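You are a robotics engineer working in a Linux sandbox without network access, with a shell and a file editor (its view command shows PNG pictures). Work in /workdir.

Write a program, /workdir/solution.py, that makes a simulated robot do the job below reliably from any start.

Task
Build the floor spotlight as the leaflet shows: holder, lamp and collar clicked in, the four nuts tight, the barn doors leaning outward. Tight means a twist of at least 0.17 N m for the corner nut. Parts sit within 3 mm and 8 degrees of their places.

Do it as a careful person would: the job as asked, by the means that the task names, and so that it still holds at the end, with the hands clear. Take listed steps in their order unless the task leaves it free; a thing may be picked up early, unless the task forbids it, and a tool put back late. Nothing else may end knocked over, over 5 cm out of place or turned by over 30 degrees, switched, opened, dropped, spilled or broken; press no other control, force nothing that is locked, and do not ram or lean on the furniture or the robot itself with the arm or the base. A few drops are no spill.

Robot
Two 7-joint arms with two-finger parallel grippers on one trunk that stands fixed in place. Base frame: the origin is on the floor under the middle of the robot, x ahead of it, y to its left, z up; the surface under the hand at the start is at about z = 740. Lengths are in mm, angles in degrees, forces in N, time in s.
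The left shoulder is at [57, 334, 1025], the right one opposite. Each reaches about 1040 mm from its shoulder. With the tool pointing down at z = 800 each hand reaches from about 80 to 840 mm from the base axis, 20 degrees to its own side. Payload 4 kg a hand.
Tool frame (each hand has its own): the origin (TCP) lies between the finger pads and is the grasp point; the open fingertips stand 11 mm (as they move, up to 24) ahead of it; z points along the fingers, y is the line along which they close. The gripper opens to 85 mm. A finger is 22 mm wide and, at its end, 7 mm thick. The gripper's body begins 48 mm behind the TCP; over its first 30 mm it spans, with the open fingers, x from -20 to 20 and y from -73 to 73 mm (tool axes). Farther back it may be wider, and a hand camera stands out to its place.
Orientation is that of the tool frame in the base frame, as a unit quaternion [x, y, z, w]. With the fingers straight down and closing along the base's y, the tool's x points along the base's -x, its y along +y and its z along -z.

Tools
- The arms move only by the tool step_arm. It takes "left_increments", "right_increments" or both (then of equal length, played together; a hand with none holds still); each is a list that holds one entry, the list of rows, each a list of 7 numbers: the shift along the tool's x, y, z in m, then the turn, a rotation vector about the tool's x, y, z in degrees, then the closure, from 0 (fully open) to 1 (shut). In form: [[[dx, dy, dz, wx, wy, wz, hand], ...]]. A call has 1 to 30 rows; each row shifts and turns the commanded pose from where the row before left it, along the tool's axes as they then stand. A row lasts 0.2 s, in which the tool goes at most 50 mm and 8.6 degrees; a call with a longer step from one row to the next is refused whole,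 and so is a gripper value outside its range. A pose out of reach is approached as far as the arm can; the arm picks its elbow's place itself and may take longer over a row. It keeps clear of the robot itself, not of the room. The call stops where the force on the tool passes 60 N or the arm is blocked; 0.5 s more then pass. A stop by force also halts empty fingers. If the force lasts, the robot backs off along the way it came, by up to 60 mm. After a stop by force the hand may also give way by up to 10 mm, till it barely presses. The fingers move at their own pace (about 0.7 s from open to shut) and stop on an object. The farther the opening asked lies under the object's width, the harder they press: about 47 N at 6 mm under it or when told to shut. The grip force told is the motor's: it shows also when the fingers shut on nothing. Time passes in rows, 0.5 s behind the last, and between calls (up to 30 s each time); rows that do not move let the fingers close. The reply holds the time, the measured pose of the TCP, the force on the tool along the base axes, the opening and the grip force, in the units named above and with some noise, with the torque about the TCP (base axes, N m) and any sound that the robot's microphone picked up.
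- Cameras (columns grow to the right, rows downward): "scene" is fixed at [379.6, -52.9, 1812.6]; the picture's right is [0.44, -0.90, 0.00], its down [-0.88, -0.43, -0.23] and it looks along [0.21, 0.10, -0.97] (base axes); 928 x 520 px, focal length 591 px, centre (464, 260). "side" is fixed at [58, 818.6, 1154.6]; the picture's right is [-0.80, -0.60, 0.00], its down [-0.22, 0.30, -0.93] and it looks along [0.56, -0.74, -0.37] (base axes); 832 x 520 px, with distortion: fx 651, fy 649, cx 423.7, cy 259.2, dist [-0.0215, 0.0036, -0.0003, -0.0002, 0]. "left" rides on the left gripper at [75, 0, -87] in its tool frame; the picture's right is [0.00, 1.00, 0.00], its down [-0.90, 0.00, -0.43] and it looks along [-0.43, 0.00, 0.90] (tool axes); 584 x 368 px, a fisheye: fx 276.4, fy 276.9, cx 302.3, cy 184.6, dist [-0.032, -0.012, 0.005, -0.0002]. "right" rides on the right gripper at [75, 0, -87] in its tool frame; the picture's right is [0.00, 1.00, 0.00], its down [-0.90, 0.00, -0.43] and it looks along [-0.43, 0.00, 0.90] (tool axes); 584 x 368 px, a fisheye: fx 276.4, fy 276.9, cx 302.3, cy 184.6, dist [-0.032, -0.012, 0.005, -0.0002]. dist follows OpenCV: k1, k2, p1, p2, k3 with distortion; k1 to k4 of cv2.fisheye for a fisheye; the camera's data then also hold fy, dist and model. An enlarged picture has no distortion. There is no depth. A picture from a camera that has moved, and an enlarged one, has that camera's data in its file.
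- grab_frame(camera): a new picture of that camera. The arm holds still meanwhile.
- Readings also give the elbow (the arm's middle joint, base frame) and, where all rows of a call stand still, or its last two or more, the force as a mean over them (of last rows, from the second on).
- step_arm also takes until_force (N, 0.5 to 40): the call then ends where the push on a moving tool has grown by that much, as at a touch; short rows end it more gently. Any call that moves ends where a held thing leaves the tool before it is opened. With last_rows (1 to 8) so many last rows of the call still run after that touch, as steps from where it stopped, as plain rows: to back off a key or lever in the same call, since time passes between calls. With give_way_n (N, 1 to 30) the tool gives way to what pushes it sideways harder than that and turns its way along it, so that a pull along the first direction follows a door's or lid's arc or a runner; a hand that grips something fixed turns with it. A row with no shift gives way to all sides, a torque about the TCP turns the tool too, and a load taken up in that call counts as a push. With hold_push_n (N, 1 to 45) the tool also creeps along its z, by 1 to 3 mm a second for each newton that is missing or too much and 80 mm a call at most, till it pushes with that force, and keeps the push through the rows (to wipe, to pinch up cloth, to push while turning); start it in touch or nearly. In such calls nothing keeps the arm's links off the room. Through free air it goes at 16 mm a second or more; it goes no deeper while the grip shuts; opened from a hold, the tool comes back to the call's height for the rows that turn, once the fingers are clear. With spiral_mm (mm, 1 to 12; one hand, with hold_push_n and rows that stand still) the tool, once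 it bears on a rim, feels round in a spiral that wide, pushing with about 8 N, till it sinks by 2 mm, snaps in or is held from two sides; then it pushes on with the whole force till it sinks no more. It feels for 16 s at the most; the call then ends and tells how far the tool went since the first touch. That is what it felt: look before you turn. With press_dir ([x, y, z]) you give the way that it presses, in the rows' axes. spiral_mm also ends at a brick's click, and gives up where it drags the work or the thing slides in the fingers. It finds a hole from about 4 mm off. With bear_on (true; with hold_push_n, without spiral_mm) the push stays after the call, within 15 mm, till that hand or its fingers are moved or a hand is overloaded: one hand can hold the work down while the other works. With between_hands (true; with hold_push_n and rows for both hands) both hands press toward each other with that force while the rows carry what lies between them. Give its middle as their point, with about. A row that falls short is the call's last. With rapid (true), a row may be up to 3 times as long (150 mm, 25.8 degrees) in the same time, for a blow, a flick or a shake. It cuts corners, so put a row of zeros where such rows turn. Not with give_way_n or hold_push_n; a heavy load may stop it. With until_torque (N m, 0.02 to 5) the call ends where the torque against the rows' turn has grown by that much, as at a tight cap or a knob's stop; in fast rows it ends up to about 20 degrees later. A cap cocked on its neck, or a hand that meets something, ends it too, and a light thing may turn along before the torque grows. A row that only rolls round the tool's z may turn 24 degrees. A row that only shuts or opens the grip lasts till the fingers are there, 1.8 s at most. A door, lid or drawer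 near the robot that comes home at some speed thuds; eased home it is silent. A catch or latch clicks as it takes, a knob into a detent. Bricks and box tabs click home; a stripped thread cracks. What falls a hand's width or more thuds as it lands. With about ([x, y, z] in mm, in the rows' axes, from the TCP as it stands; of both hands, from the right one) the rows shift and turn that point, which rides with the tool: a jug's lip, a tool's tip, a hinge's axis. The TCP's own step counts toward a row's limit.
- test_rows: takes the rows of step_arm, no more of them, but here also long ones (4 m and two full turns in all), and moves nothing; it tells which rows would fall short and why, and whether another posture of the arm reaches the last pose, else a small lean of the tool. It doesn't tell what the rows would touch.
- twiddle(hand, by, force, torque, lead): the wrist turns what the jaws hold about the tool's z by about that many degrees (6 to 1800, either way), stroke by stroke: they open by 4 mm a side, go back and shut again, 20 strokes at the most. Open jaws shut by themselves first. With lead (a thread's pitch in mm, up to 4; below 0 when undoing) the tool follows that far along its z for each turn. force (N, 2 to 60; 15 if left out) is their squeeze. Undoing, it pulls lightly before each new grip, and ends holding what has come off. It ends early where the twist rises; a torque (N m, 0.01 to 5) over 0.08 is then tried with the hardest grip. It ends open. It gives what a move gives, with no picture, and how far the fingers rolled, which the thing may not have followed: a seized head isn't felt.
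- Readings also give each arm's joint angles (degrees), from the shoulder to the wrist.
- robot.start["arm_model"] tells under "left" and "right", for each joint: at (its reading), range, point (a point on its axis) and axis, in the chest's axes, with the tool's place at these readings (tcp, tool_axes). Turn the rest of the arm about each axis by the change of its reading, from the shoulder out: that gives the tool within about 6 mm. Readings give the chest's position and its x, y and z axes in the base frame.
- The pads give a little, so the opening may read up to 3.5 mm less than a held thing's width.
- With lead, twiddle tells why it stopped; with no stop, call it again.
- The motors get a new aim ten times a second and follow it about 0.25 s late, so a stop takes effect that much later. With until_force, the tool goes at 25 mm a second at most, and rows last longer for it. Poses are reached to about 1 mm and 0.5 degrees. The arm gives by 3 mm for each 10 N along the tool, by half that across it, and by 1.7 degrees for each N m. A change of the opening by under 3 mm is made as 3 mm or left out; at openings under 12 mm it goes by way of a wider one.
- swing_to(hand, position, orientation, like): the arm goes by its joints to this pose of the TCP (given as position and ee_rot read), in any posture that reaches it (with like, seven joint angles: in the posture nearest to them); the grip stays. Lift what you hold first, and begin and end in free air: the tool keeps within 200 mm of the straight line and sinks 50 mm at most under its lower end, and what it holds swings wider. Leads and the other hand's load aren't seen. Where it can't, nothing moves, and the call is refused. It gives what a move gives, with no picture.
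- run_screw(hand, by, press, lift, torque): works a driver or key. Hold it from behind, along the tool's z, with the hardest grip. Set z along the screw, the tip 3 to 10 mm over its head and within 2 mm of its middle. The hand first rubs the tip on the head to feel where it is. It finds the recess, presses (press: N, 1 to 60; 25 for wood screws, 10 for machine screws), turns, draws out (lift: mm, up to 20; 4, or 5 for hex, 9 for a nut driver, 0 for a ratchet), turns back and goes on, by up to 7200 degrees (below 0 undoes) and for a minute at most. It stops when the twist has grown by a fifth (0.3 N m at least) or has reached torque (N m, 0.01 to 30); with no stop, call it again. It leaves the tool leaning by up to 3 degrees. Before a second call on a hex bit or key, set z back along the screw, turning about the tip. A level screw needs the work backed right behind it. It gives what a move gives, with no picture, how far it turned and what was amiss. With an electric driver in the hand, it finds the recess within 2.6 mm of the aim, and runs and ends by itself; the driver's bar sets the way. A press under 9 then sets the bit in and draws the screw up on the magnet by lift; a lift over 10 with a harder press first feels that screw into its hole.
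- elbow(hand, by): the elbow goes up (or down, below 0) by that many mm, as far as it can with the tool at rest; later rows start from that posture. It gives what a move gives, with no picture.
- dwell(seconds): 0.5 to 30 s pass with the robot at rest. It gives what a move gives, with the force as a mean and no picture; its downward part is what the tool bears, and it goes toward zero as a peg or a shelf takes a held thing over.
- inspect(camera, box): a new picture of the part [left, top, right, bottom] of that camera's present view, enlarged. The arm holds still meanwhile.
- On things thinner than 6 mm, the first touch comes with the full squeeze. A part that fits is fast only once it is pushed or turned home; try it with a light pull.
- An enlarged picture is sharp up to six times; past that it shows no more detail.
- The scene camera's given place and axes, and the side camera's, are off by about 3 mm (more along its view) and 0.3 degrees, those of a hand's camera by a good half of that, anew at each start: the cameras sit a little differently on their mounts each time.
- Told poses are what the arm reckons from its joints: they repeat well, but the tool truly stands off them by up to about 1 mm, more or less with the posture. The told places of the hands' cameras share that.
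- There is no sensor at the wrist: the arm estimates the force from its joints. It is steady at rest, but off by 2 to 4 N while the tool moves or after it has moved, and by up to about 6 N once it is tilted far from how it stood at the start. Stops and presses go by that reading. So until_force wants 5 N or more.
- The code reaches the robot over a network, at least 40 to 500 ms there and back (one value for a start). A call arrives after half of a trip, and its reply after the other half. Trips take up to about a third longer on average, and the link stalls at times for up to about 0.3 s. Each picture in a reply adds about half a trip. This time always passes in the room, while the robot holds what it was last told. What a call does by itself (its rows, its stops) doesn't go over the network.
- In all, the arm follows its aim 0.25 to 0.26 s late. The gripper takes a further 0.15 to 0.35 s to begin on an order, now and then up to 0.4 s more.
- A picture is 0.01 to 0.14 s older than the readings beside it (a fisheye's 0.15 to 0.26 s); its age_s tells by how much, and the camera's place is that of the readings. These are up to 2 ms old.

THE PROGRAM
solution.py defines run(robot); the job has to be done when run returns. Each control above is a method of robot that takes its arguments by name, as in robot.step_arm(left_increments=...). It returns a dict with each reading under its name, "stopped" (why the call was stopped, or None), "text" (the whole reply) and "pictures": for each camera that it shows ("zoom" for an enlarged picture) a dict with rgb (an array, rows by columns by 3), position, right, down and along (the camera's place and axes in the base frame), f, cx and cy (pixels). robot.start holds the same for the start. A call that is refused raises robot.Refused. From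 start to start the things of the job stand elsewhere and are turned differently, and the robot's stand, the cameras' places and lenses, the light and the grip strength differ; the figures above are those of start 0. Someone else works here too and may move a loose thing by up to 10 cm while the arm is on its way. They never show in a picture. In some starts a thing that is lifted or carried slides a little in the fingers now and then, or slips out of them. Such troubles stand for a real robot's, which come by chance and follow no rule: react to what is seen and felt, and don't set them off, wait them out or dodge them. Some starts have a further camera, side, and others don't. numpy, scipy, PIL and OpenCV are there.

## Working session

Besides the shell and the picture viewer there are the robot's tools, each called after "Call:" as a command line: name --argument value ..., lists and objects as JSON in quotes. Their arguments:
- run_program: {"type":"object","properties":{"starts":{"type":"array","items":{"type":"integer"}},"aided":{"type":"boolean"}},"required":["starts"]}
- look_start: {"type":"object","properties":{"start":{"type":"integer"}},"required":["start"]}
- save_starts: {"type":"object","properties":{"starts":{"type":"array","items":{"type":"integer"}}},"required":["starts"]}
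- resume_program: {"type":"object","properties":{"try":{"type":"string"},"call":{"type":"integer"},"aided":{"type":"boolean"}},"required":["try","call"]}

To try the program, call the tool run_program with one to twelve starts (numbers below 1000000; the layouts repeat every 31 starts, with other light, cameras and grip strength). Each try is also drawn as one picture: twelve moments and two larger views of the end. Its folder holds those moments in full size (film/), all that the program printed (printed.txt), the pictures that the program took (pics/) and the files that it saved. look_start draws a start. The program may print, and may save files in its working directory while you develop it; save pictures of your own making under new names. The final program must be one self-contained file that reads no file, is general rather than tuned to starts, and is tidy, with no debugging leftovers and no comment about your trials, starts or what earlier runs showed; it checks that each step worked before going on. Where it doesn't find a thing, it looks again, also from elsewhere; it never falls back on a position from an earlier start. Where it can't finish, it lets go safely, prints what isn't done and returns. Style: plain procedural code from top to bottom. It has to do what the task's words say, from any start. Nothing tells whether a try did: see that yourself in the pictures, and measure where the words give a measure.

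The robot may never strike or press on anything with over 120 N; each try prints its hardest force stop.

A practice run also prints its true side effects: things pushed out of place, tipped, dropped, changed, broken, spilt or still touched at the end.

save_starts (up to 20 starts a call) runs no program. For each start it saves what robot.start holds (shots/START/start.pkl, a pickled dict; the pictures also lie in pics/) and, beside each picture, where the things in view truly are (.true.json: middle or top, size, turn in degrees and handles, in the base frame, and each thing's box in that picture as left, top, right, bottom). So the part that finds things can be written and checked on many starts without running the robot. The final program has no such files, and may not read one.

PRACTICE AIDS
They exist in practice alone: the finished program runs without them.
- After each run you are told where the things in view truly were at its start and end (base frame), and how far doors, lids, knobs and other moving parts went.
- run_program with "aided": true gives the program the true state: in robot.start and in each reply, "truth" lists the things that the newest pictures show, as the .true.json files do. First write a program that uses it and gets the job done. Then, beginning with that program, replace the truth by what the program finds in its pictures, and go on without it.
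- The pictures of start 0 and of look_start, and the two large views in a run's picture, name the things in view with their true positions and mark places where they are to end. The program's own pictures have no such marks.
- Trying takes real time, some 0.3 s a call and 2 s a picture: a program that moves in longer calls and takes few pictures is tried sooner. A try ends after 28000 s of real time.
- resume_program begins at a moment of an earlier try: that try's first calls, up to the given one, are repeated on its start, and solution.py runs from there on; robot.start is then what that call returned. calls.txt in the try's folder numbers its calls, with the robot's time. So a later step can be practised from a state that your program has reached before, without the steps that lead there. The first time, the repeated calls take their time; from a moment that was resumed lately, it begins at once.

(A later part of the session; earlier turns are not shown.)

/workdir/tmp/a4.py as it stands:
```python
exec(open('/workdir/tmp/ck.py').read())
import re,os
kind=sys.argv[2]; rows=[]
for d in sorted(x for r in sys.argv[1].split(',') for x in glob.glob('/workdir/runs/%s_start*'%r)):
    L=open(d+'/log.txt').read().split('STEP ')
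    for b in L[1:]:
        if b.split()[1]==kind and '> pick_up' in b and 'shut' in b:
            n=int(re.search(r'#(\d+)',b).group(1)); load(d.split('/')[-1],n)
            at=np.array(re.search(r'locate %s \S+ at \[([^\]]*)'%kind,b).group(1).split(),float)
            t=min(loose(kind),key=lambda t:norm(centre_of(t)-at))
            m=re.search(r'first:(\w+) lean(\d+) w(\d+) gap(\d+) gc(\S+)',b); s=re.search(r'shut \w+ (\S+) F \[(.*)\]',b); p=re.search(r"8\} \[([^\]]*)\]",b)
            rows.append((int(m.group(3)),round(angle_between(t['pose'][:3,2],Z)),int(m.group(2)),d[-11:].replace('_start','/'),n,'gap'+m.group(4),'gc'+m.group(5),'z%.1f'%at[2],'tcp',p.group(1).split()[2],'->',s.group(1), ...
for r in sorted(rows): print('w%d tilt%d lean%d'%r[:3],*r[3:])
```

```bash
cd /workdir && cat dev/p3_parts.py; cat tmp/g1.py; cat tmp/ed.py tmp/ck.py tmp/a2.py
```

```text
# ---------------------------------------------------------------- the things on the table

FLOOR, POST_TOP, STUD = 33.6, 114.0, 47.5
LEAN = 24.2
BLADE, BLADE_NORMAL = turn_x(-LEAN)[:3, 2], turn_x(-LEAN)[:3, 1]
TIGHT = 0.17


def ring_at(radius, height, sides=24):
    """A thin band that stands for the mouth of a hole."""
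    return lathe([(radius, height - 0.01), (radius, height + 0.01)], sides)


def chassis_faces():
    post = prism([(38, 38), (43, 38), (43, 43), (47.1, 43), (47.1, 38), (52, 38), (52, 52), (38, 52), (38, 47.1),
                  (43.02, 47.1), (43.02, 43.02), (38, 43.02)], FLOOR, POST_TOP)
    yoke = box(52.1, 55.9, -13, 13, FLOOR, 66) + box(57, 60.7, -15, 15, 8, 69.7) \
        + moved(shift(z=53.6) @ turn_y(90), lathe([(14.4, 65), (14.4, 77.8)], 16))
    return box(-85, 85, -70, 70, 0, 8) + box(-52, 52, -52, 52, 30, FLOOR) + round_about(post) + STUDS \
        + round_about(yoke, 2) + lathe([(5.1, FLOOR), (5.1, 40.6)], 16)


def rack_faces(half_width, height):
    cheeks = [box(-half_width, half_width, y, y + 6, 6, height) for slot in SLOTS for y in (slot - 8.1, slot + 2.1)]
    return box(-half_width - 0.05, half_width + 0.05, -89, 89, 0, 6) + sum(cheeks, [])


def oblong(x, y0, y1, z):
    return np.array([(-x, y0, z), (x, y0, z), (x, y1, z), (-x, y1, z)], float)


def collar_faces():
    slot_floor = oblong(15.7, 32.62, 38.1, 10)
    pocket = loft([slot_floor, oblong(18.5, 32.6, 41, 8), oblong(18.5, 32.6, 41, 24.6),
                   oblong(15.7, 32.62, 38.1, 24.6), slot_floor], ends=False)
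    return lathe([(29.8, 0), (32.6, 0), (32.6, 24.6), (29.8, 24.6), (29.8, 0)], 4) + round_about(pocket)


def leaf_faces():
    """The origin lies in the bend; the tab points down and the blade leans toward +y."""
    blade = prism([(-17.6, 0), (17.6, 0), (27, 9.2), (34, 44.6), (-34, 44.6), (-27, 9.2)], -1.3, 1.3)
    tab = loft([oblong(14, -0.25, 1.85, -15.7), oblong(15, -1.25, 2.85, -14), oblong(15, -1.25, 2.85, 0.5)])
    return moved(turn_x(90 - LEAN), blade) + tab


SLOTS = (-63, -21, 21, 63)
STUDS = round_about(moved(shift(STUD, STUD), lathe([(2.95, POST_TOP), (2.95, 130.5), (1.85, 132)], 12)))
PANEL = box(-42.3, 42.3, -1.5, 1.5, 0, 79)
FACES = {
    "leaflet": moved(turn_y(28.2), box(0, 4, -208, 208, 0, 316) + box(-0.5, 0, -190, -106, 11, 83)),
    "chassis": chassis_faces(),
    "studs": STUDS,
    "stocked rack": rack_faces(35, 30) + sum((moved(shift(0, slot, 6), PANEL) for slot in SLOTS), []),
    "panel rack": rack_faces(35, 30),
    "leaf rack": rack_faces(25, 20.5),
    "mount": box(-56, 56, -56, 56, 0, 7.8) + box(-28.8, 28.8, -28.8, 28.8, 7.8, 13.7) + ring_at(24.1, 13.7, 32)
    + round_about(moved(shift(STUD, STUD), ring_at(3.9, 7.8, 12))),
    "collar": collar_faces(),
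    "filter": box(-28.8, 28.8, -28.8, 28.8, 0, 4) + box(-10, 10, -27.5, -23.5, 4, 24) + ring_at(22.6, 4, 32),
    "ring": lathe([(22, 0), (24, 0), (25, 1), (25, 3.8), (28, 3.8), (28, 20), (22, 20), (22, 0)]),
    "reflector": lathe([(12.7, 0), (17, 0), (28, 21.5), (28, 30), (25.4, 30), (25.4, 22.5), (12.7, 2), (12.7, 0)]),
    "lens": lathe([(22, 0), (23, 1), (23, 7), (27, 7), (27, 19), (22.4, 19), (22.4, 17)]),
    "block": box(-17, 17, -17, 17, 0, 14) + ring_at(7.4, 14, 16),
    "rest": round_about(box(26, 34, -49, 49, 0, 8), 2) + box(-26, 26, -5, 5, 0, 5),
    "holder": lathe([(5.5, 8), (5.5, 0), (12, 0), (12, 24), (7.1, 24), (7.1, 13)], 24),
    "nut": lathe([(3.2, 0), (6.5, 0), (6.5, 4), (11.2, 4), (11.2, 14), (3.2, 14), (3.2, 0)], 24),
    "lamp": lathe([(5.5, 0), (6.5, 1), (6.5, 16), (7.5, 16), (7.5, 38), (1.8, 43)], 24),
    "louvred panel": PANEL,
    "plain panel": PANEL,
    "leaf": leaf_faces(),
}

# Ranges of brightness, of red over blue and of red over green, as logarithms measured against the table.
GLARE = [((0.18, 2), (-0.1, 1), (-0.05, 0.15))]
DARK = [((-3, -0.35), (-0.15, 0.06), (-0.08, 0.06))]
WOOD = [((-1.5, 0.3), (0.3, 1.4), (0.1, 0.4))]
BRASS = [((-1.4, 0.5), (0.25, 3), (0.0, 0.4))] + GLARE
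ORANGE = [((-1.5, 0.4), (0.5, 4), (0.38, 1.2))]
YELLOW = [((-0.5, 0.6), (0.25, 2), (-0.05, 0.14))]
TEAL = [((-2.5, 0.3), (-2, -0.25), (-2, -0.2))]
GLASS = [((-0.1, 0.6), (-0.2, -0.06), (-0.1, 0))] + GLARE
CREAM = [((-0.3, 0.6), (0.1, 0.35), (0, 0.1))] + GLARE
STEEL = [((-0.8, -0.25), (-0.1, 0.02), (-0.05, 0.03))] + GLARE
BARE = [((-0.15, 0.15), (-0.04, 0.04), (-0.04, 0.04))]


def kind_of(colour, fold, count=1, lies=(np.eye(4),), yaws=None, lift=0.0, least=0.4, loose=True):
    """fold: how many like sides the thing has about its z, 0 for a round thing; lies: how it is apt to lie."""
    return {"colour": colour, "fold": fold or 1, "round": not fold, "count": count, "lies": lies, "lift": lift,
            "yaws": yaws or (360 / fold if fold else 0), "least": least, "loose": loose}


KINDS = {
    "leaflet": kind_of(ORANGE, 1, lies=(turn_z(-75),), yaws=150, least=0.2, loose=False),
    "chassis": kind_of(DARK, 2, least=0.27),
    "studs": kind_of(STEEL, 4, 0, loose=False),
    "leaf rack": kind_of(WOOD, 2, least=0.2, loose=False),
    "stocked rack": kind_of(WOOD, 2, least=0.2, loose=False),
    "panel rack": kind_of(WOOD, 2, least=0.2, loose=False),
    "collar": kind_of(DARK, 4, least=0.5),
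    "mount": kind_of(DARK, 4, lift=6),
    "filter": kind_of(ORANGE, 1),
    "lens": kind_of(GLASS, 0),
    "ring": kind_of(DARK, 0, least=0.58),
    "reflector": kind_of(STEEL, 0),
    "leaf": kind_of(DARK, 1, 4, (turn_x(90 + LEAN), turn_x(-73)), least=0.7),
    "block": kind_of(WOOD, 4, least=0.5, loose=False),
    "rest": kind_of(WOOD, 2, loose=False),
    "lamp": kind_of(YELLOW, 0, lies=(turn_x(90),), yaws=360, least=0.38),
    "holder": kind_of(CREAM, 0),
    "nut": kind_of(BRASS, 0, 4),
    "louvred panel": kind_of(DARK, 2, 2, (turn_x(90),), 180, least=0.6),
    "plain panel": kind_of(TEAL, 2, 2, (turn_x(90),), 180),
}


# The flat parts, with the way that their faces look.
FLAT = {"louvred panel": Y, "plain panel": Y, "leaf": BLADE_NORMAL}


def painted(kind, shape):
    """Adds the points that bear the thing's telling colour, and the one among them by which it is sought."""
    x, y, z = shape["skin"].T
    paint = shape["skin"][{"chassis": z < 8.1, "lamp": z > 18, "stocked rack": (z < 30) & (np.abs(x) < 36),
                           "filter": np.hypot(x, y) > 24}.get(kind, z < np.inf)][:110]
    if kind == "leaflet":
        paint = carry(turn_y(28.2), [(-1, side + 8 * np.cos(angle), 46 + 8 * np.sin(angle)) for side in (-148, 158) for angle in range(9)])
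    bare = paint if kind in ("leaf", "lamp") else paint[~hidden(Z * 2000, paint, shape)]
    return {**shape, "paint": paint, "anchor": bare[norm(bare - ((78, 62, 8) if kind == "chassis" else bare.mean(0))).argmin()]}


SHAPES = {kind: painted(kind, shape_of(faces)) for kind, faces in FACES.items()}


def step_of(kind, host, seat, entry, yaws=(0,), proud=0.0, push=None, sag=0.0, snug=False):
    """host: the part that guides this one; entry: how far above its seat it first meets the host; proud: how far above
    it the part stays till it is pushed or screwed home; push: the height and the opening of the fingers that click it in;
    sag: how far the part may tilt in its seat; snug: whether its hole has to be felt for in a spiral."""
    return [{"kind": kind, "host": host, "seat": turn_z(yaw) @ seat, "entry": entry, "proud": proud, "push": push, "sag": sag, "snug": snug}
            for yaw in yaws]


# The steps of the leaflet, each with its part's seat on the chassis.
STEPS = step_of("holder", "chassis", shift(z=FLOOR + 0.4), 7, proud=3.2, push=(24, 0), sag=4, snug=True) \
    + step_of("reflector", "chassis", shift(z=FLOOR), 24) \
    + step_of("lamp", "holder", shift(z=FLOOR + 13.5), 10.5, proud=2.4, push=(43, 0), sag=4) \
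    + step_of("ring", "reflector", shift(z=FLOOR + 24.5), 5.5) \
    + step_of("louvred panel", "chassis", shift(0, 45.05, FLOOR), 80.5, (0, 180)) \
    + step_of("plain panel", "chassis", shift(0, 45.05, FLOOR), 80.5, (90, 270)) \
    + step_of("mount", "studs", shift(z=POST_TOP), 18) \
    + step_of("nut", "studs", shift(STUD, STUD, POST_TOP + 7.8), 10.2, (0, 90, 180, 270), proud=6.3) \
    + step_of("lens", "mount", shift(z=POST_TOP + 6.7), 7) \
    + step_of("collar", "mount", shift(z=POST_TOP + 7.8), 6, proud=1, push=(24.6, 56)) \
    + step_of("filter", "collar", shift(z=POST_TOP + 25.7), 7) \
    + step_of("leaf", "collar", shift(0, 34.55, POST_TOP + 33.5), 14.6, (0, 90, 180, 270), sag=7)
import glob,sys
for f in sorted(glob.glob('/workdir/dev/p[1-9]_*.py'))+['/workdir/dev/dbg.py']: exec(open(f).read())
state['grips']={}; state['shoulder']={h:np.array([60,330*SIDE[h],1024.8]) for h in HANDS}; state['hold']=None
def setup(i):
    _,state['things'],_,state['table']=pickle.load(open(f'/workdir/tmp/s{i}.pkl','rb'))
    state['meeting spots']=[np.array([x,y,980.]) for x in (430,520) for y in (-80,80)]
    state['chassis']=of_kind('chassis')[0]; state['chassis']['seat']=np.eye(4); state['things'].append({'kind':'studs','pose':state['chassis']['pose'],'seat':np.eye(4)})
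def desc(r):
    f=r['first']; t=angle_between((f['pose']@f['grip']['frame'])[:3,2],-Z)
    return '%s%s%.0f/w%.0f/g%.0f/c%.0f'%(f['hand'][0],'D' if 'last' in r else 'R' if 'down' in r else 'H',t,f['grip']['width'],f['gap'],r['cost'])
def why(step,t):
    k=step['kind']
    if not ways_to_seat(step,grips_of(k),[t]): return 'NOSEAT'
    return 'NONE' if ways_to_hold(k,[t['pose']@l for l in likes(k)],grips_of(k),[t],40) else 'NOPICK'
def seat(step,t): t.update(pose=seat_of(step),seat=step['seat'])
def upto(i,n):
    setup(i)
    for step in STEPS[:n]:
        if loose(step['kind']): seat(step,loose(step['kind'])[0])
def cached_grips():
    key=hash(open('/workdir/dev/p5_plan.py').read().split('def likes')[0]) if 0 else open('/workdir/dev/p5_plan.py').read().split('def likes')[0]
    try:
        k,g=pickle.load(open('/workdir/tmp/grips.pkl','rb')); assert k==key; state['grips']=g
    except Exception:
        t0=time.time()
        for k in PINCHES: grips_of(k)
        print({k:len(v) for k,v in state['grips'].items()},time.time()-t0); pickle.dump((key,state['grips']),open('/workdir/tmp/grips.pkl','wb'))
cached_grips()
if __name__=='__main__':
  for i in map(int,sys.argv[1:]):
    setup(i); out=[]; t0=time.time()
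    for step in STEPS:
        k=step['kind']
        if not loose(k): continue
        r,t=plan_for(step)
        if t is None:
            t=loose(k)[0]; out.append(k[:4]+':'+why(step,t)+str(centre_of(t).round().astype(int))+'t%.0f'%angle_between(t['pose'][:3,2],Z))
        elif 'last' not in r or r['cost']>4.5: out.append(k[:4]+':'+desc(r))
        seat(step,t)
    print(i,' '.join(out),int(time.time()-t0),flush=True)

def edit(p, *pairs):
    p='/workdir/dev/'+p; s=open(p).read()
    for a,b in pairs:
        assert s.count(a)==1,(p,a,s.count(a))
        s=s.replace(a,b)
    open(p,'w').write(s)
def swap(p, start, end, new):
    p='/workdir/dev/'+p; s=open(p).read(); i=s.index(start); j=s.index(end,i+1) if end else len(s); open(p,'w').write(s[:i]+new+s[j:])
import glob,sys,pickle,time
for f in sorted(glob.glob('/workdir/dev/p[1-9]_*.py')): exec(open(f).read())
np.set_printoptions(precision=1,suppress=True,linewidth=200)
def load(run,n):
    state.update(pickle.load(open('/workdir/runs/%s/ck%04d.pkl'%(run,n),'rb'))); state.setdefault('grips',{})
    return next(s for s in state['steps'] if not s['done'])
exec(open('/workdir/tmp/ck.py').read())
step=load(sys.argv[1],int(sys.argv[2])); kind=step['kind']
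print(kind, state['chassis']['pose'][:3,3], heading(state['chassis']['pose'][:3,0]), seat_of(step)[:3,3])
for thing in loose(kind):
    firsts = ways_to_hold(kind, thing["pose"] @ likes(kind), grips_of(kind), [thing], lift_for(thing))
    lasts=ways_to_seat(step, grips_of(kind), [thing])
    print(centre_of(thing),thing['pose'][2,:3],len(firsts),len(lasts))
    for w in firsts[:4]+lasts[:8]:
        t=w['pose']@w['grip']['frame']; print('  ',w['hand'],'w%.0f'%w['grip']['width'],'gap%.1f'%w['gap'],'c%.1f'%w['cost'],'gc%.1f'%w['grip']['cost'],t[:3,2],joints_for(w['hand'],t))
    print(route(thing,firsts,lasts)['cost'])
```

```bash
cd /workdir && diff tmp/dev_ctx7/p5_plan.py dev/p5_plan.py; cat tmp/a6.py; cat tmp/g1.out
```

```text
57,58c57
<     swing, lift = np.radians(joints_for(hand, pose)[:2])
<     elbow = state["shoulder"][hand] + UPPER_ARM * links("ZY", swing, lift)[:, 2]
---
>     elbow = elbow_for(hand, pose)
109c108
<         if weights.max() < 0.36:
---
>         if weights.max() < (1 if kind == "leaf" and high - low > 36 else 0.36):
111c110
<     width = high - low
---
>     width, skew = high - low, norm((centres[0] - centres[1])[::2])
113,114c112
<     if not 2 < width < 82.5 or norm((centres[0] - centres[1])[::2]) > 3 + 0.15 * width \
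<             or room(frame, hand_boxes(width + 1.2, opening_for(width)), surface(kind)) < 0.4:
---
>     if not 2 < width < 82.5 or skew > 2 + 0.3 * width or room(frame, hand_boxes(width + 1.2, opening_for(width)), surface(kind)) < 0.4:
117,118c115
<     tipping = 6 * abs(frame[2, 1]) * (width > 35) if kind == "leaf" else 0
<     return {"frame": frame, "width": width, "cost": (2 + lever / 10) / min(spreads) + tipping + (0.4 if width > 78 else 0)}
---
>     return {"frame": frame, "width": width, "cost": (2 + lever / 10) / min(spreads) + 8 * skew / (width + 5) + (0.4 if width > 78 else 0)}
193,195c190,193
<                     gaps[at] = room(tools[at], boxes_for(grip), points)
<                     if gaps[at] > 0.8 and tools[at, 2, 2] > -0.998:
<                         gaps[at] = min(gaps[at], room(shift(z=18) @ tools[at], boxes_for(grip), points))
---
>                     gaps[at] = 25
>                     for height in np.linspace(0, rise, 2 + int(rise // 25)) if tools[at, 2, 2] > -0.9995 else (0,):
>                         if gaps[at] > 0.8:
>                             gaps[at] = min(gaps[at], room(shift(z=height) @ tools[at], boxes_for(grip), points))
__name__='x'
exec(open('/workdir/tmp/g1.py').read())
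for kind in ('leaf','lamp'):
  for lie in KINDS[kind]['lies']:
    P=resting(kind,lie); tab={}
    for g in grips_of(kind):
        t=P@g['frame']
        if over_table(t,g)>-0.3 and t[2,2]<0:
            if t[0,1]<-1e-6: continue
            tab.setdefault(round(heading(t[:3,1])),[]).append((round(np.degrees(np.arcsin(t[2,0]))),g['cost'],g['width']))
    print(kind,lie[2,:3])
    for y in sorted(tab):
        best={}
        for l,c,w in sorted(tab[y],key=lambda r:-r[1]): best[l]=(c,w)
        print('  ',y,' '.join('%d:%.1f/%.0f'%(l,*best[l]) for l in sorted(best)))
0 lamp:lH0/w13/g16/c8 ring:lR30/w56/g7/c6 leaf:lH8/w30/g25/c8 leaf:lH8/w30/g15/c8 leaf:rH8/w30/g6/c9 leaf:lH8/w30/g16/c8 23
1 lamp:rD60/w15/g2/c8 ring:lR30/w56/g22/c6 leaf:lH8/w30/g25/c8 leaf:lH0/w30/g16/c8 leaf:lH20/w30/g18/c10 leaf:lH20/w68/g25/c16 33
2 lamp:lH17/w13/g25/c8 leaf:lH8/w30/g10/c8 leaf:lH0/w30/g4/c8 leaf:lH7/w30/g2/c9 leaf:lH20/w30/g3/c11 87
3 lamp:lR4/w19/g3/c13 leaf:lH8/w30/g25/c15 leaf:lH0/w30/g25/c15 leaf:lH8/w30/g12/c8 leaf:lH20/w30/g2/c10 32
4 lamp:lH8/w13/g8/c9 leaf:lH8/w30/g25/c8 leaf:lH0/w30/g25/c8 leaf:rH8/w30/g4/c9 leaf:lH0/w59/g3/c20 25
5 hold:lR30/w24/g25/c6 lamp:lH8/w13/g25/c8 ring:lR60/w56/g25/c8 leaf:rH8/w30/g25/c10 leaf:lH0/w30/g25/c9 leaf:lH1/w61/g7/c11 leaf:lH28/w68/g3/c19 22
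6 lamp:lR0/w15/g25/c8 leaf:lH8/w30/g24/c8 leaf:lH20/w30/g4/c9 leaf:lH20/w30/g7/c10 leaf:lH20/w30/g25/c12 23
7 lamp:lD58/w16/g15/c7 leaf:lH8/w30/g25/c8 leaf:lH8/w30/g24/c9 leaf:lH0/w30/g25/c8 leaf:lH18/w30/g25/c8 30
8 lamp:lR25/w43/g3/c11 leaf:lH8/w30/g17/c8 leaf:rH0/w30/g9/c9 leaf:lH8/w30/g10/c9 leaf:lH8/w30/g25/c8 25
9 lamp:lR8/w15/g8/c9 leaf:lH8/w30/g25/c8 leaf:lH20/w30/g15/c9 leaf:lD25/w68/g2/c11 leaf:lD44/w68/g2/c13 47
10 lamp:lR15/w43/g20/c9 leaf:lH8/w30/g25/c8 leaf:rH0/w30/g22/c9 leaf:lH20/w30/g25/c10 leaf:lH35/w67/g8/c15 47
11 lamp:lH0/w13/g13/c8 leaf:lH8/w30/g25/c8 leaf:lH0/w30/g23/c9 leaf:lH8/w30/g25/c8 leaf:lH0/w59/g23/c20 49
12 lamp:rR0/w15/g18/c9 filt:rR8/w58/g25/c5 leaf:lH8/w30/g25/c8 leaf:lH0/w30/g21/c9 leaf:rH4/w30/g24/c9 leaf:lH25/w30/g2/c10 30
13 lamp:lR0/w15/g15/c9 leaf:lH8/w30/g25/c8 leaf:lH8/w30/g25/c8 leaf:lH0/w30/g24/c10 leaf:lH20/w31/g25/c18 42
14 lamp:lR7/w43/g11/c10 leaf:lH8/w30/g22/c8 leaf:lH8/w30/g4/c8 leaf:lH10/w30/g5/c9 leaf:lH20/w30/g25/c11 33
15 lamp:lR35/w40/g3/c12 leaf:lH8/w30/g24/c8 leaf:lH0/w30/g25/c8 leaf:rH8/w30/g25/c9 leaf:lH0/w30/g25/c8 27
16 lamp:lR17/w15/g6/c9 ring:rH37/w56/g25/c9 leaf:lH8/w30/g25/c15 leaf:lH2/w30/g25/c15 leaf:lH0/w30/g12/c9 leaf:lH35/w64/g2/c26 28
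17 lamp:lR0/w43/g12/c9 leaf:rH7/w30/g15/c9 leaf:lH8/w30/g25/c8 leaf:lH20/w30/g25/c10 23
18 hold:lR30/w24/g16/c6 lamp:lH17/w13/g11/c8 ring:lR45/w56/g25/c7 leaf:lH8/w30/g25/c8 leaf:lH8/w30/g25/c8 leaf:lH0/w30/g9/c9 leaf:rH20/w30/g5/c11 27
19 hold:lR30/w24/g8/c6 lamp:lR35/w44/g25/c10 leaf:lH8/w30/g25/c8 leaf:lH8/w30/g21/c8 leaf:rH8/w30/g15/c12 leaf:lH20/w31/g3/c12 26
20 lamp:rD58/w16/g14/c8 leaf:lH8/w30/g25/c8 leaf:lH8/w30/g14/c8 leaf:rH11/w30/g8/c9 leaf:lH8/w61/g3/c11 24
21 hold:lR30/w24/g25/c6 lamp:lH17/w13/g25/c8 leaf:lH8/w30/g25/c8 leaf:lH8/w30/g20/c11 leaf:rH8/w30/g5/c9 leaf:lD46/w68/g1/c22 28
22 lamp:rH8/w13/g25/c8 filt:rD8/w4/g1/c5 leaf:lH8/w30/g25/c8 leaf:lH17/w30/g5/c10 leaf:rH35/w31/g1/c17 leaf:rH25/w75/g2/c18 32
23 refl:lD17/w56/g23/c6 lamp:lR5/w43/g8/c9 leaf:lH0/w30/g25/c8 leaf:rH8/w30/g25/c8 leaf:lH35/w30/g25/c9 leaf:lH21/w61/g14/c12 24
24 lamp:lD60/w15/g10/c6 leaf:lH48/w30/g2/c10 leaf:lH20/w30/g25/c10 leaf:lH0/w62/g6/c19 leaf:lH58/w59/g25/c19 27
25 lamp:lR35/w15/g8/c11 leaf:lH8/w30/g25/c8 leaf:lH16/w30/g24/c8 leaf:lH48/w30/g6/c10 leaf:rH20/w30/g25/c11 29
26 lamp:lH8/w13/g25/c8 leaf:lH8/w30/g25/c8 leaf:rH13/w30/g10/c8 leaf:lH7/w30/g14/c9 leaf:lD58/w68/g25/c20 25
27 lamp:lH17/w13/g18/c9 leaf:lH8/w30/g25/c8 leaf:lH8/w30/g25/c8 leaf:lH20/w30/g3/c16 leaf:lH9/w30/g13/c12 26
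28 lamp:lR2/w43/g12/c9 leaf:lH8/w30/g25/c8 leaf:lH8/w30/g25/c8 leaf:lH8/w30/g25/c9 leaf:lH8/w30/g23/c8 24
29 lamp:rD60/w15/g7/c6 leaf:lH8/w30/g19/c8 leaf:lH8/w30/g25/c9 leaf:lH8/w30/g9/c8 leaf:lH35/w30/g25/c9 24
30 lamp:lD58/w16/g25/c7 leaf:rH0/w30/g13/c8 leaf:lH0/w30/g25/c8 leaf:lH0/w30/g5/c9 leaf:lH20/w30/g25/c12 30
```

```bash
cd /workdir && export OMP_NUM_THREADS=1 OPENBLAS_NUM_THREADS=1; python3 tmp/a4.py 025,030 leaf | cut -c1-150 | tail -60; python3 tmp/a4.py 025,030 lamp | cut -c1-150 | tail -30
```

```text
w3 tilt0 lean38 030/17 1280 gap12 gc0.5 z772.2 tcp 803.7 -> 2.4 2.4 
w3 tilt1 lean24 /025/9 323 gap20 gc0.5 z901.5 tcp 931.2 -> 0.0 -0.4 FAIL
w3 tilt2 lean23 /025/2 354 gap12 gc0.5 z900.5 tcp 931.2 -> 2.4 3.5 
w3 tilt2 lean24 025/24 264 gap25 gc0.5 z904.1 tcp 934.1 -> 2.4 2.8 
w3 tilt3 lean60 /025/2 440 gap21 gc0.6 z900.6 tcp 935.4 -> 2.4 4.3 
w3 tilt4 lean28 /025/9 291 gap25 gc0.5 z904.4 tcp 933.1 -> 2.4 0.4 
w3 tilt4 lean65 025/24 183 gap14 gc0.5 z897.7 tcp 923.7 -> 2.4 4.5 
w9 tilt115 lean29 /030/3 1190 gap7 gc10.8 z743.7 tcp 769.9 -> 0.0 0.1 FAIL
w9 tilt115 lean29 /030/3 1211 gap7 gc12.8 z743.5 tcp 770.0 -> 0.0 0.0 FAIL
w30 tilt73 lean1 /025/2 308 gap1 gc1.5 z741.3 tcp 765.7 -> 30.0 0.7 
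w30 tilt75 lean2 030/24 1237 gap25 gc1.2 z741.5 tcp 763.8 -> 30.0 5.8 
w30 tilt76 lean10 /030/1 1262 gap22 gc1.2 z741.4 tcp 764.6 -> 30.0 1.3 
w30 tilt96 lean10 030/27 1243 gap19 gc1.9 z751.4 tcp 769.1 -> 0.0 1.4 FAIL
w30 tilt96 lean15 030/27 1264 gap20 gc1.8 z751.0 tcp 768.9 -> 30.1 0.4 
w30 tilt97 lean10 030/27 1222 gap17 gc1.4 z751.6 tcp 769.4 -> 0.0 0.8 FAIL
w30 tilt108 lean6 /030/5 1014 gap25 gc1.2 z746.5 tcp 766.5 -> 29.9 2.2 
w30 tilt112 lean9 /025/2 254 gap5 gc1.2 z748.2 tcp 771.0 -> 29.6 1.1 
w30 tilt112 lean16 030/17 1005 gap12 gc1.3 z746.4 tcp 766.6 -> 30.0 -0.3 
w30 tilt114 lean0 /030/1 1067 gap16 gc1.2 z743.9 tcp 762.9 -> 30.0 2.4 
w30 tilt114 lean0 030/16 1165 gap11 gc1.2 z744.6 tcp 763.1 -> 29.9 1.2 
w30 tilt114 lean8 /025/2 204 gap10 gc1.1 z744.1 tcp 764.2 -> 30.0 1.2 
w30 tilt114 lean8 /025/9 146 gap25 gc1.1 z744.3 tcp 764.3 -> 30.1 2.5 
w30 tilt114 lean8 /030/0 978 gap15 gc1.1 z744.1 tcp 764.4 -> 30.0 2.8 
w30 tilt114 lean8 /030/0 1145 gap8 gc1.3 z744.2 tcp 768.4 -> 30.0 0.0 
w30 tilt114 lean8 030/16 1093 gap25 gc1.1 z744.2 tcp 764.4 -> 29.9 3.5 
w30 tilt114 lean8 030/17 1062 gap24 gc1.1 z743.5 tcp 764.3 -> 30.0 3.6 
w30 tilt114 lean8 030/27 1050 gap25 gc1.1 z743.6 tcp 764.7 -> 30.1 2.1 
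w30 tilt114 lean8 030/27 1107 gap25 gc1.1 z743.5 tcp 764.7 -> 30.1 0.9 
w30 tilt114 lean8 030/27 1165 gap2 gc1.3 z743.4 tcp 766.7 -> 30.1 1.4 
w30 tilt114 lean17 /025/9 195 gap10 gc1.5 z743.6 tcp 765.2 -> 30.1 3.3 
w30 tilt114 lean17 030/24 994 gap25 gc1.3 z743.6 tcp 764.7 -> 30.0 2.8 
w30 tilt114 lean20 /025/2 387 gap3 gc1.2 z744.1 tcp 765.0 -> 30.0 3.5 
w30 tilt114 lean20 025/24 136 gap25 gc1.1 z743.8 tcp 765.4 -> 30.0 -0.4 
w30 tilt114 lean48 025/24 215 gap1 gc1.2 z744.5 tcp 763.9 -> 30.0 1.3 
w30 tilt114 lean48 030/24 1048 gap2 gc1.2 z744.9 tcp 763.9 -> 30.0 3.8 
w30 tilt115 lean1 /030/3 975 gap25 gc1.2 z743.7 tcp 763.3 -> 30.0 0.1 
w30 tilt115 lean7 /030/3 1120 gap8 gc1.1 z743.8 tcp 764.9 -> 30.0 0.2 
w30 tilt115 lean7 025/19 219 gap25 gc1.1 z744.0 tcp 764.7 -> 30.1 3.2 
w30 tilt115 lean8 /030/0 1036 gap25 gc1.1 z743.8 tcp 764.7 -> 30.0 -0.1 
w30 tilt115 lean8 /030/0 1091 gap16 gc1.1 z744.1 tcp 764.0 -> 30.0 0.7 
w30 tilt115 lean8 /030/1 1010 gap25 gc1.1 z744.4 tcp 764.1 -> 30.4 4.7 
w30 tilt115 lean8 /030/3 1048 gap25 gc1.1 z743.8 tcp 765.0 -> 30.0 1.5 
w30 tilt115 lean8 /030/5 1078 gap25 gc1.3 z742.4 tcp 765.8 -> 29.9 3.9 
w31 tilt114 lean0 030/17 1142 gap25 gc5.3 z743.7 tcp 762.7 -> 31.6 2.3 
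w31 tilt115 lean35 /030/1 1191 gap25 gc3.7 z744.5 tcp 765.0 -> 31.2 0.3 
w32 tilt115 lean22 /030/3 1274 gap4 gc6.3 z744.1 tcp 766.4 -> 30.8 3.1 
w59 tilt110 lean7 025/19 175 gap14 gc0.4 z746.5 tcp 764.0 -> 4.8 2.6 FAIL
w59 tilt114 lean0 025/19 199 gap10 gc0.4 z743.9 tcp 759.1 -> 34.4 19.9 FAIL
w59 tilt115 lean0 025/19 155 gap10 gc0.4 z743.6 tcp 757.8 -> 11.2 10.5 FAIL
w67 tilt114 lean35 /030/1 1170 gap25 gc7.0 z744.0 tcp 759.7 -> 0.0 7.3 FAIL
w67 tilt115 lean35 /030/1 1149 gap25 gc7.0 z744.2 tcp 759.2 -> 0.0 8.3 FAIL
w68 tilt114 lean20 /030/1 1128 gap25 gc8.1 z744.5 tcp 758.8 -> 0.0 9.9 FAIL
w68 tilt114 lean20 /030/3 1232 gap9 gc7.6 z743.7 tcp 758.8 -> 0.0 21.5 FAIL
w68 tilt114 lean20 030/17 1120 gap25 gc8.1 z743.8 tcp 759.4 -> 0.0 11.1 FAIL
w70 tilt115 lean20 /030/3 1253 gap10 gc8.1 z744.1 tcp 758.4 -> 0.0 1.0 FAIL
w13 tilt90 lean8 /030/5 120 gap25 gc0.9 z746.6 tcp 764.6 -> 12.8 1.7 
w13 tilt90 lean17 030/21 128 gap25 gc0.9 z747.6 tcp 767.3 -> 13.0 2.1 
w13 tilt90 lean20 /025/7 164 gap6 gc1.2 z747.9 tcp 768.5 -> 12.8 0.7 
w13 tilt91 lean17 025/16 136 gap25 gc0.9 z747.8 tcp 767.1 -> 12.9 0.4 
w15 tilt90 lean4 030/27 149 gap25 gc0.4 z746.5 tcp 766.8 -> 14.7 0.7 
w15 tilt90 lean6 030/13 190 gap23 gc0.4 z746.9 tcp 768.3 -> 14.9 0.6 
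w15 tilt90 lean6 030/27 174 gap25 gc0.4 z746.8 tcp 767.6 -> 14.7 1.8 
w15 tilt90 lean8 025/16 103 gap6 gc0.5 z747.7 tcp 769.4 -> 14.3 -1.7 
w15 tilt90 lean8 030/16 101 gap5 gc0.5 z747.6 tcp 769.9 -> 15.0 -0.9 
w15 tilt90 lean8 030/27 124 gap18 gc0.4 z746.8 tcp 765.1 -> 14.7 -0.2 
w15 tilt90 lean10 030/16 127 gap25 gc0.4 z747.7 tcp 767.5 -> 15.0 -0.6 
w15 tilt90 lean20 030/13 112 gap14 gc0.5 z746.8 tcp 765.3 -> 14.9 0.3 
w15 tilt90 lean60 /025/3 145 gap25 gc0.9 z747.8 tcp 764.0 -> 14.8 0.4 
w15 tilt90 lean60 /030/1 131 gap3 gc0.9 z747.5 tcp 762.3 -> 14.8 1.8 
w15 tilt90 lean60 030/13 215 gap9 gc0.9 z747.4 tcp 764.3 -> 14.3 0.1 
w15 tilt90 lean60 030/16 163 gap13 gc0.9 z748.1 tcp 763.5 -> 15.0 -2.8 
w15 tilt90 lean60 030/24 101 gap10 gc0.9 z746.9 tcp 761.5 -> 14.8 -0.5 
w15 tilt90 lean60 030/27 199 gap25 gc0.9 z747.3 tcp 762.8 -> 14.7 -1.4 
w15 tilt110 lean5 /025/3 120 gap2 gc4.1 z751.9 tcp 776.3 -> 14.8 0.7 
w15 tilt110 lean21 /030/3 125 gap6 gc3.4 z751.9 tcp 765.8 -> 14.4 0.0 
w16 tilt90 lean58 /025/7 122 gap15 gc2.2 z747.1 tcp 761.6 -> 0.0 0.0 FAIL
w16 tilt90 lean58 030/13 137 gap10 gc2.2 z747.6 tcp 762.3 -> 0.0 -0.7 FAIL
w16 tilt90 lean58 030/17 146 gap8 gc2.3 z747.2 tcp 761.6 -> 14.8 4.1 
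w16 tilt91 lean59 /030/3 150 gap25 gc2.3 z747.6 tcp 761.9 -> 15.2 -0.9 
w16 tilt91 lean59 030/19 172 gap25 gc2.2 z747.1 tcp 762.3 -> 14.7 -0.3 
w19 tilt107 lean5 /025/3 96 gap7 gc4.3 z751.4 tcp 765.5 -> 14.8 0.8 
w19 tilt108 lean4 /030/3 100 gap7 gc4.3 z751.5 tcp 764.8 -> 14.8 -0.3 
w43 tilt90 lean0 030/17 121 gap11 gc1.1 z747.1 tcp 764.0 -> 42.8 0.8 
w44 tilt90 lean35 030/19 147 gap25 gc1.3 z747.2 tcp 763.9 -> 43.5 1.1 
w44 tilt91 lean7 /030/8 131 gap1 gc3.4 z753.3 tcp 776.3 -> 0.0 2.1 FAIL
```

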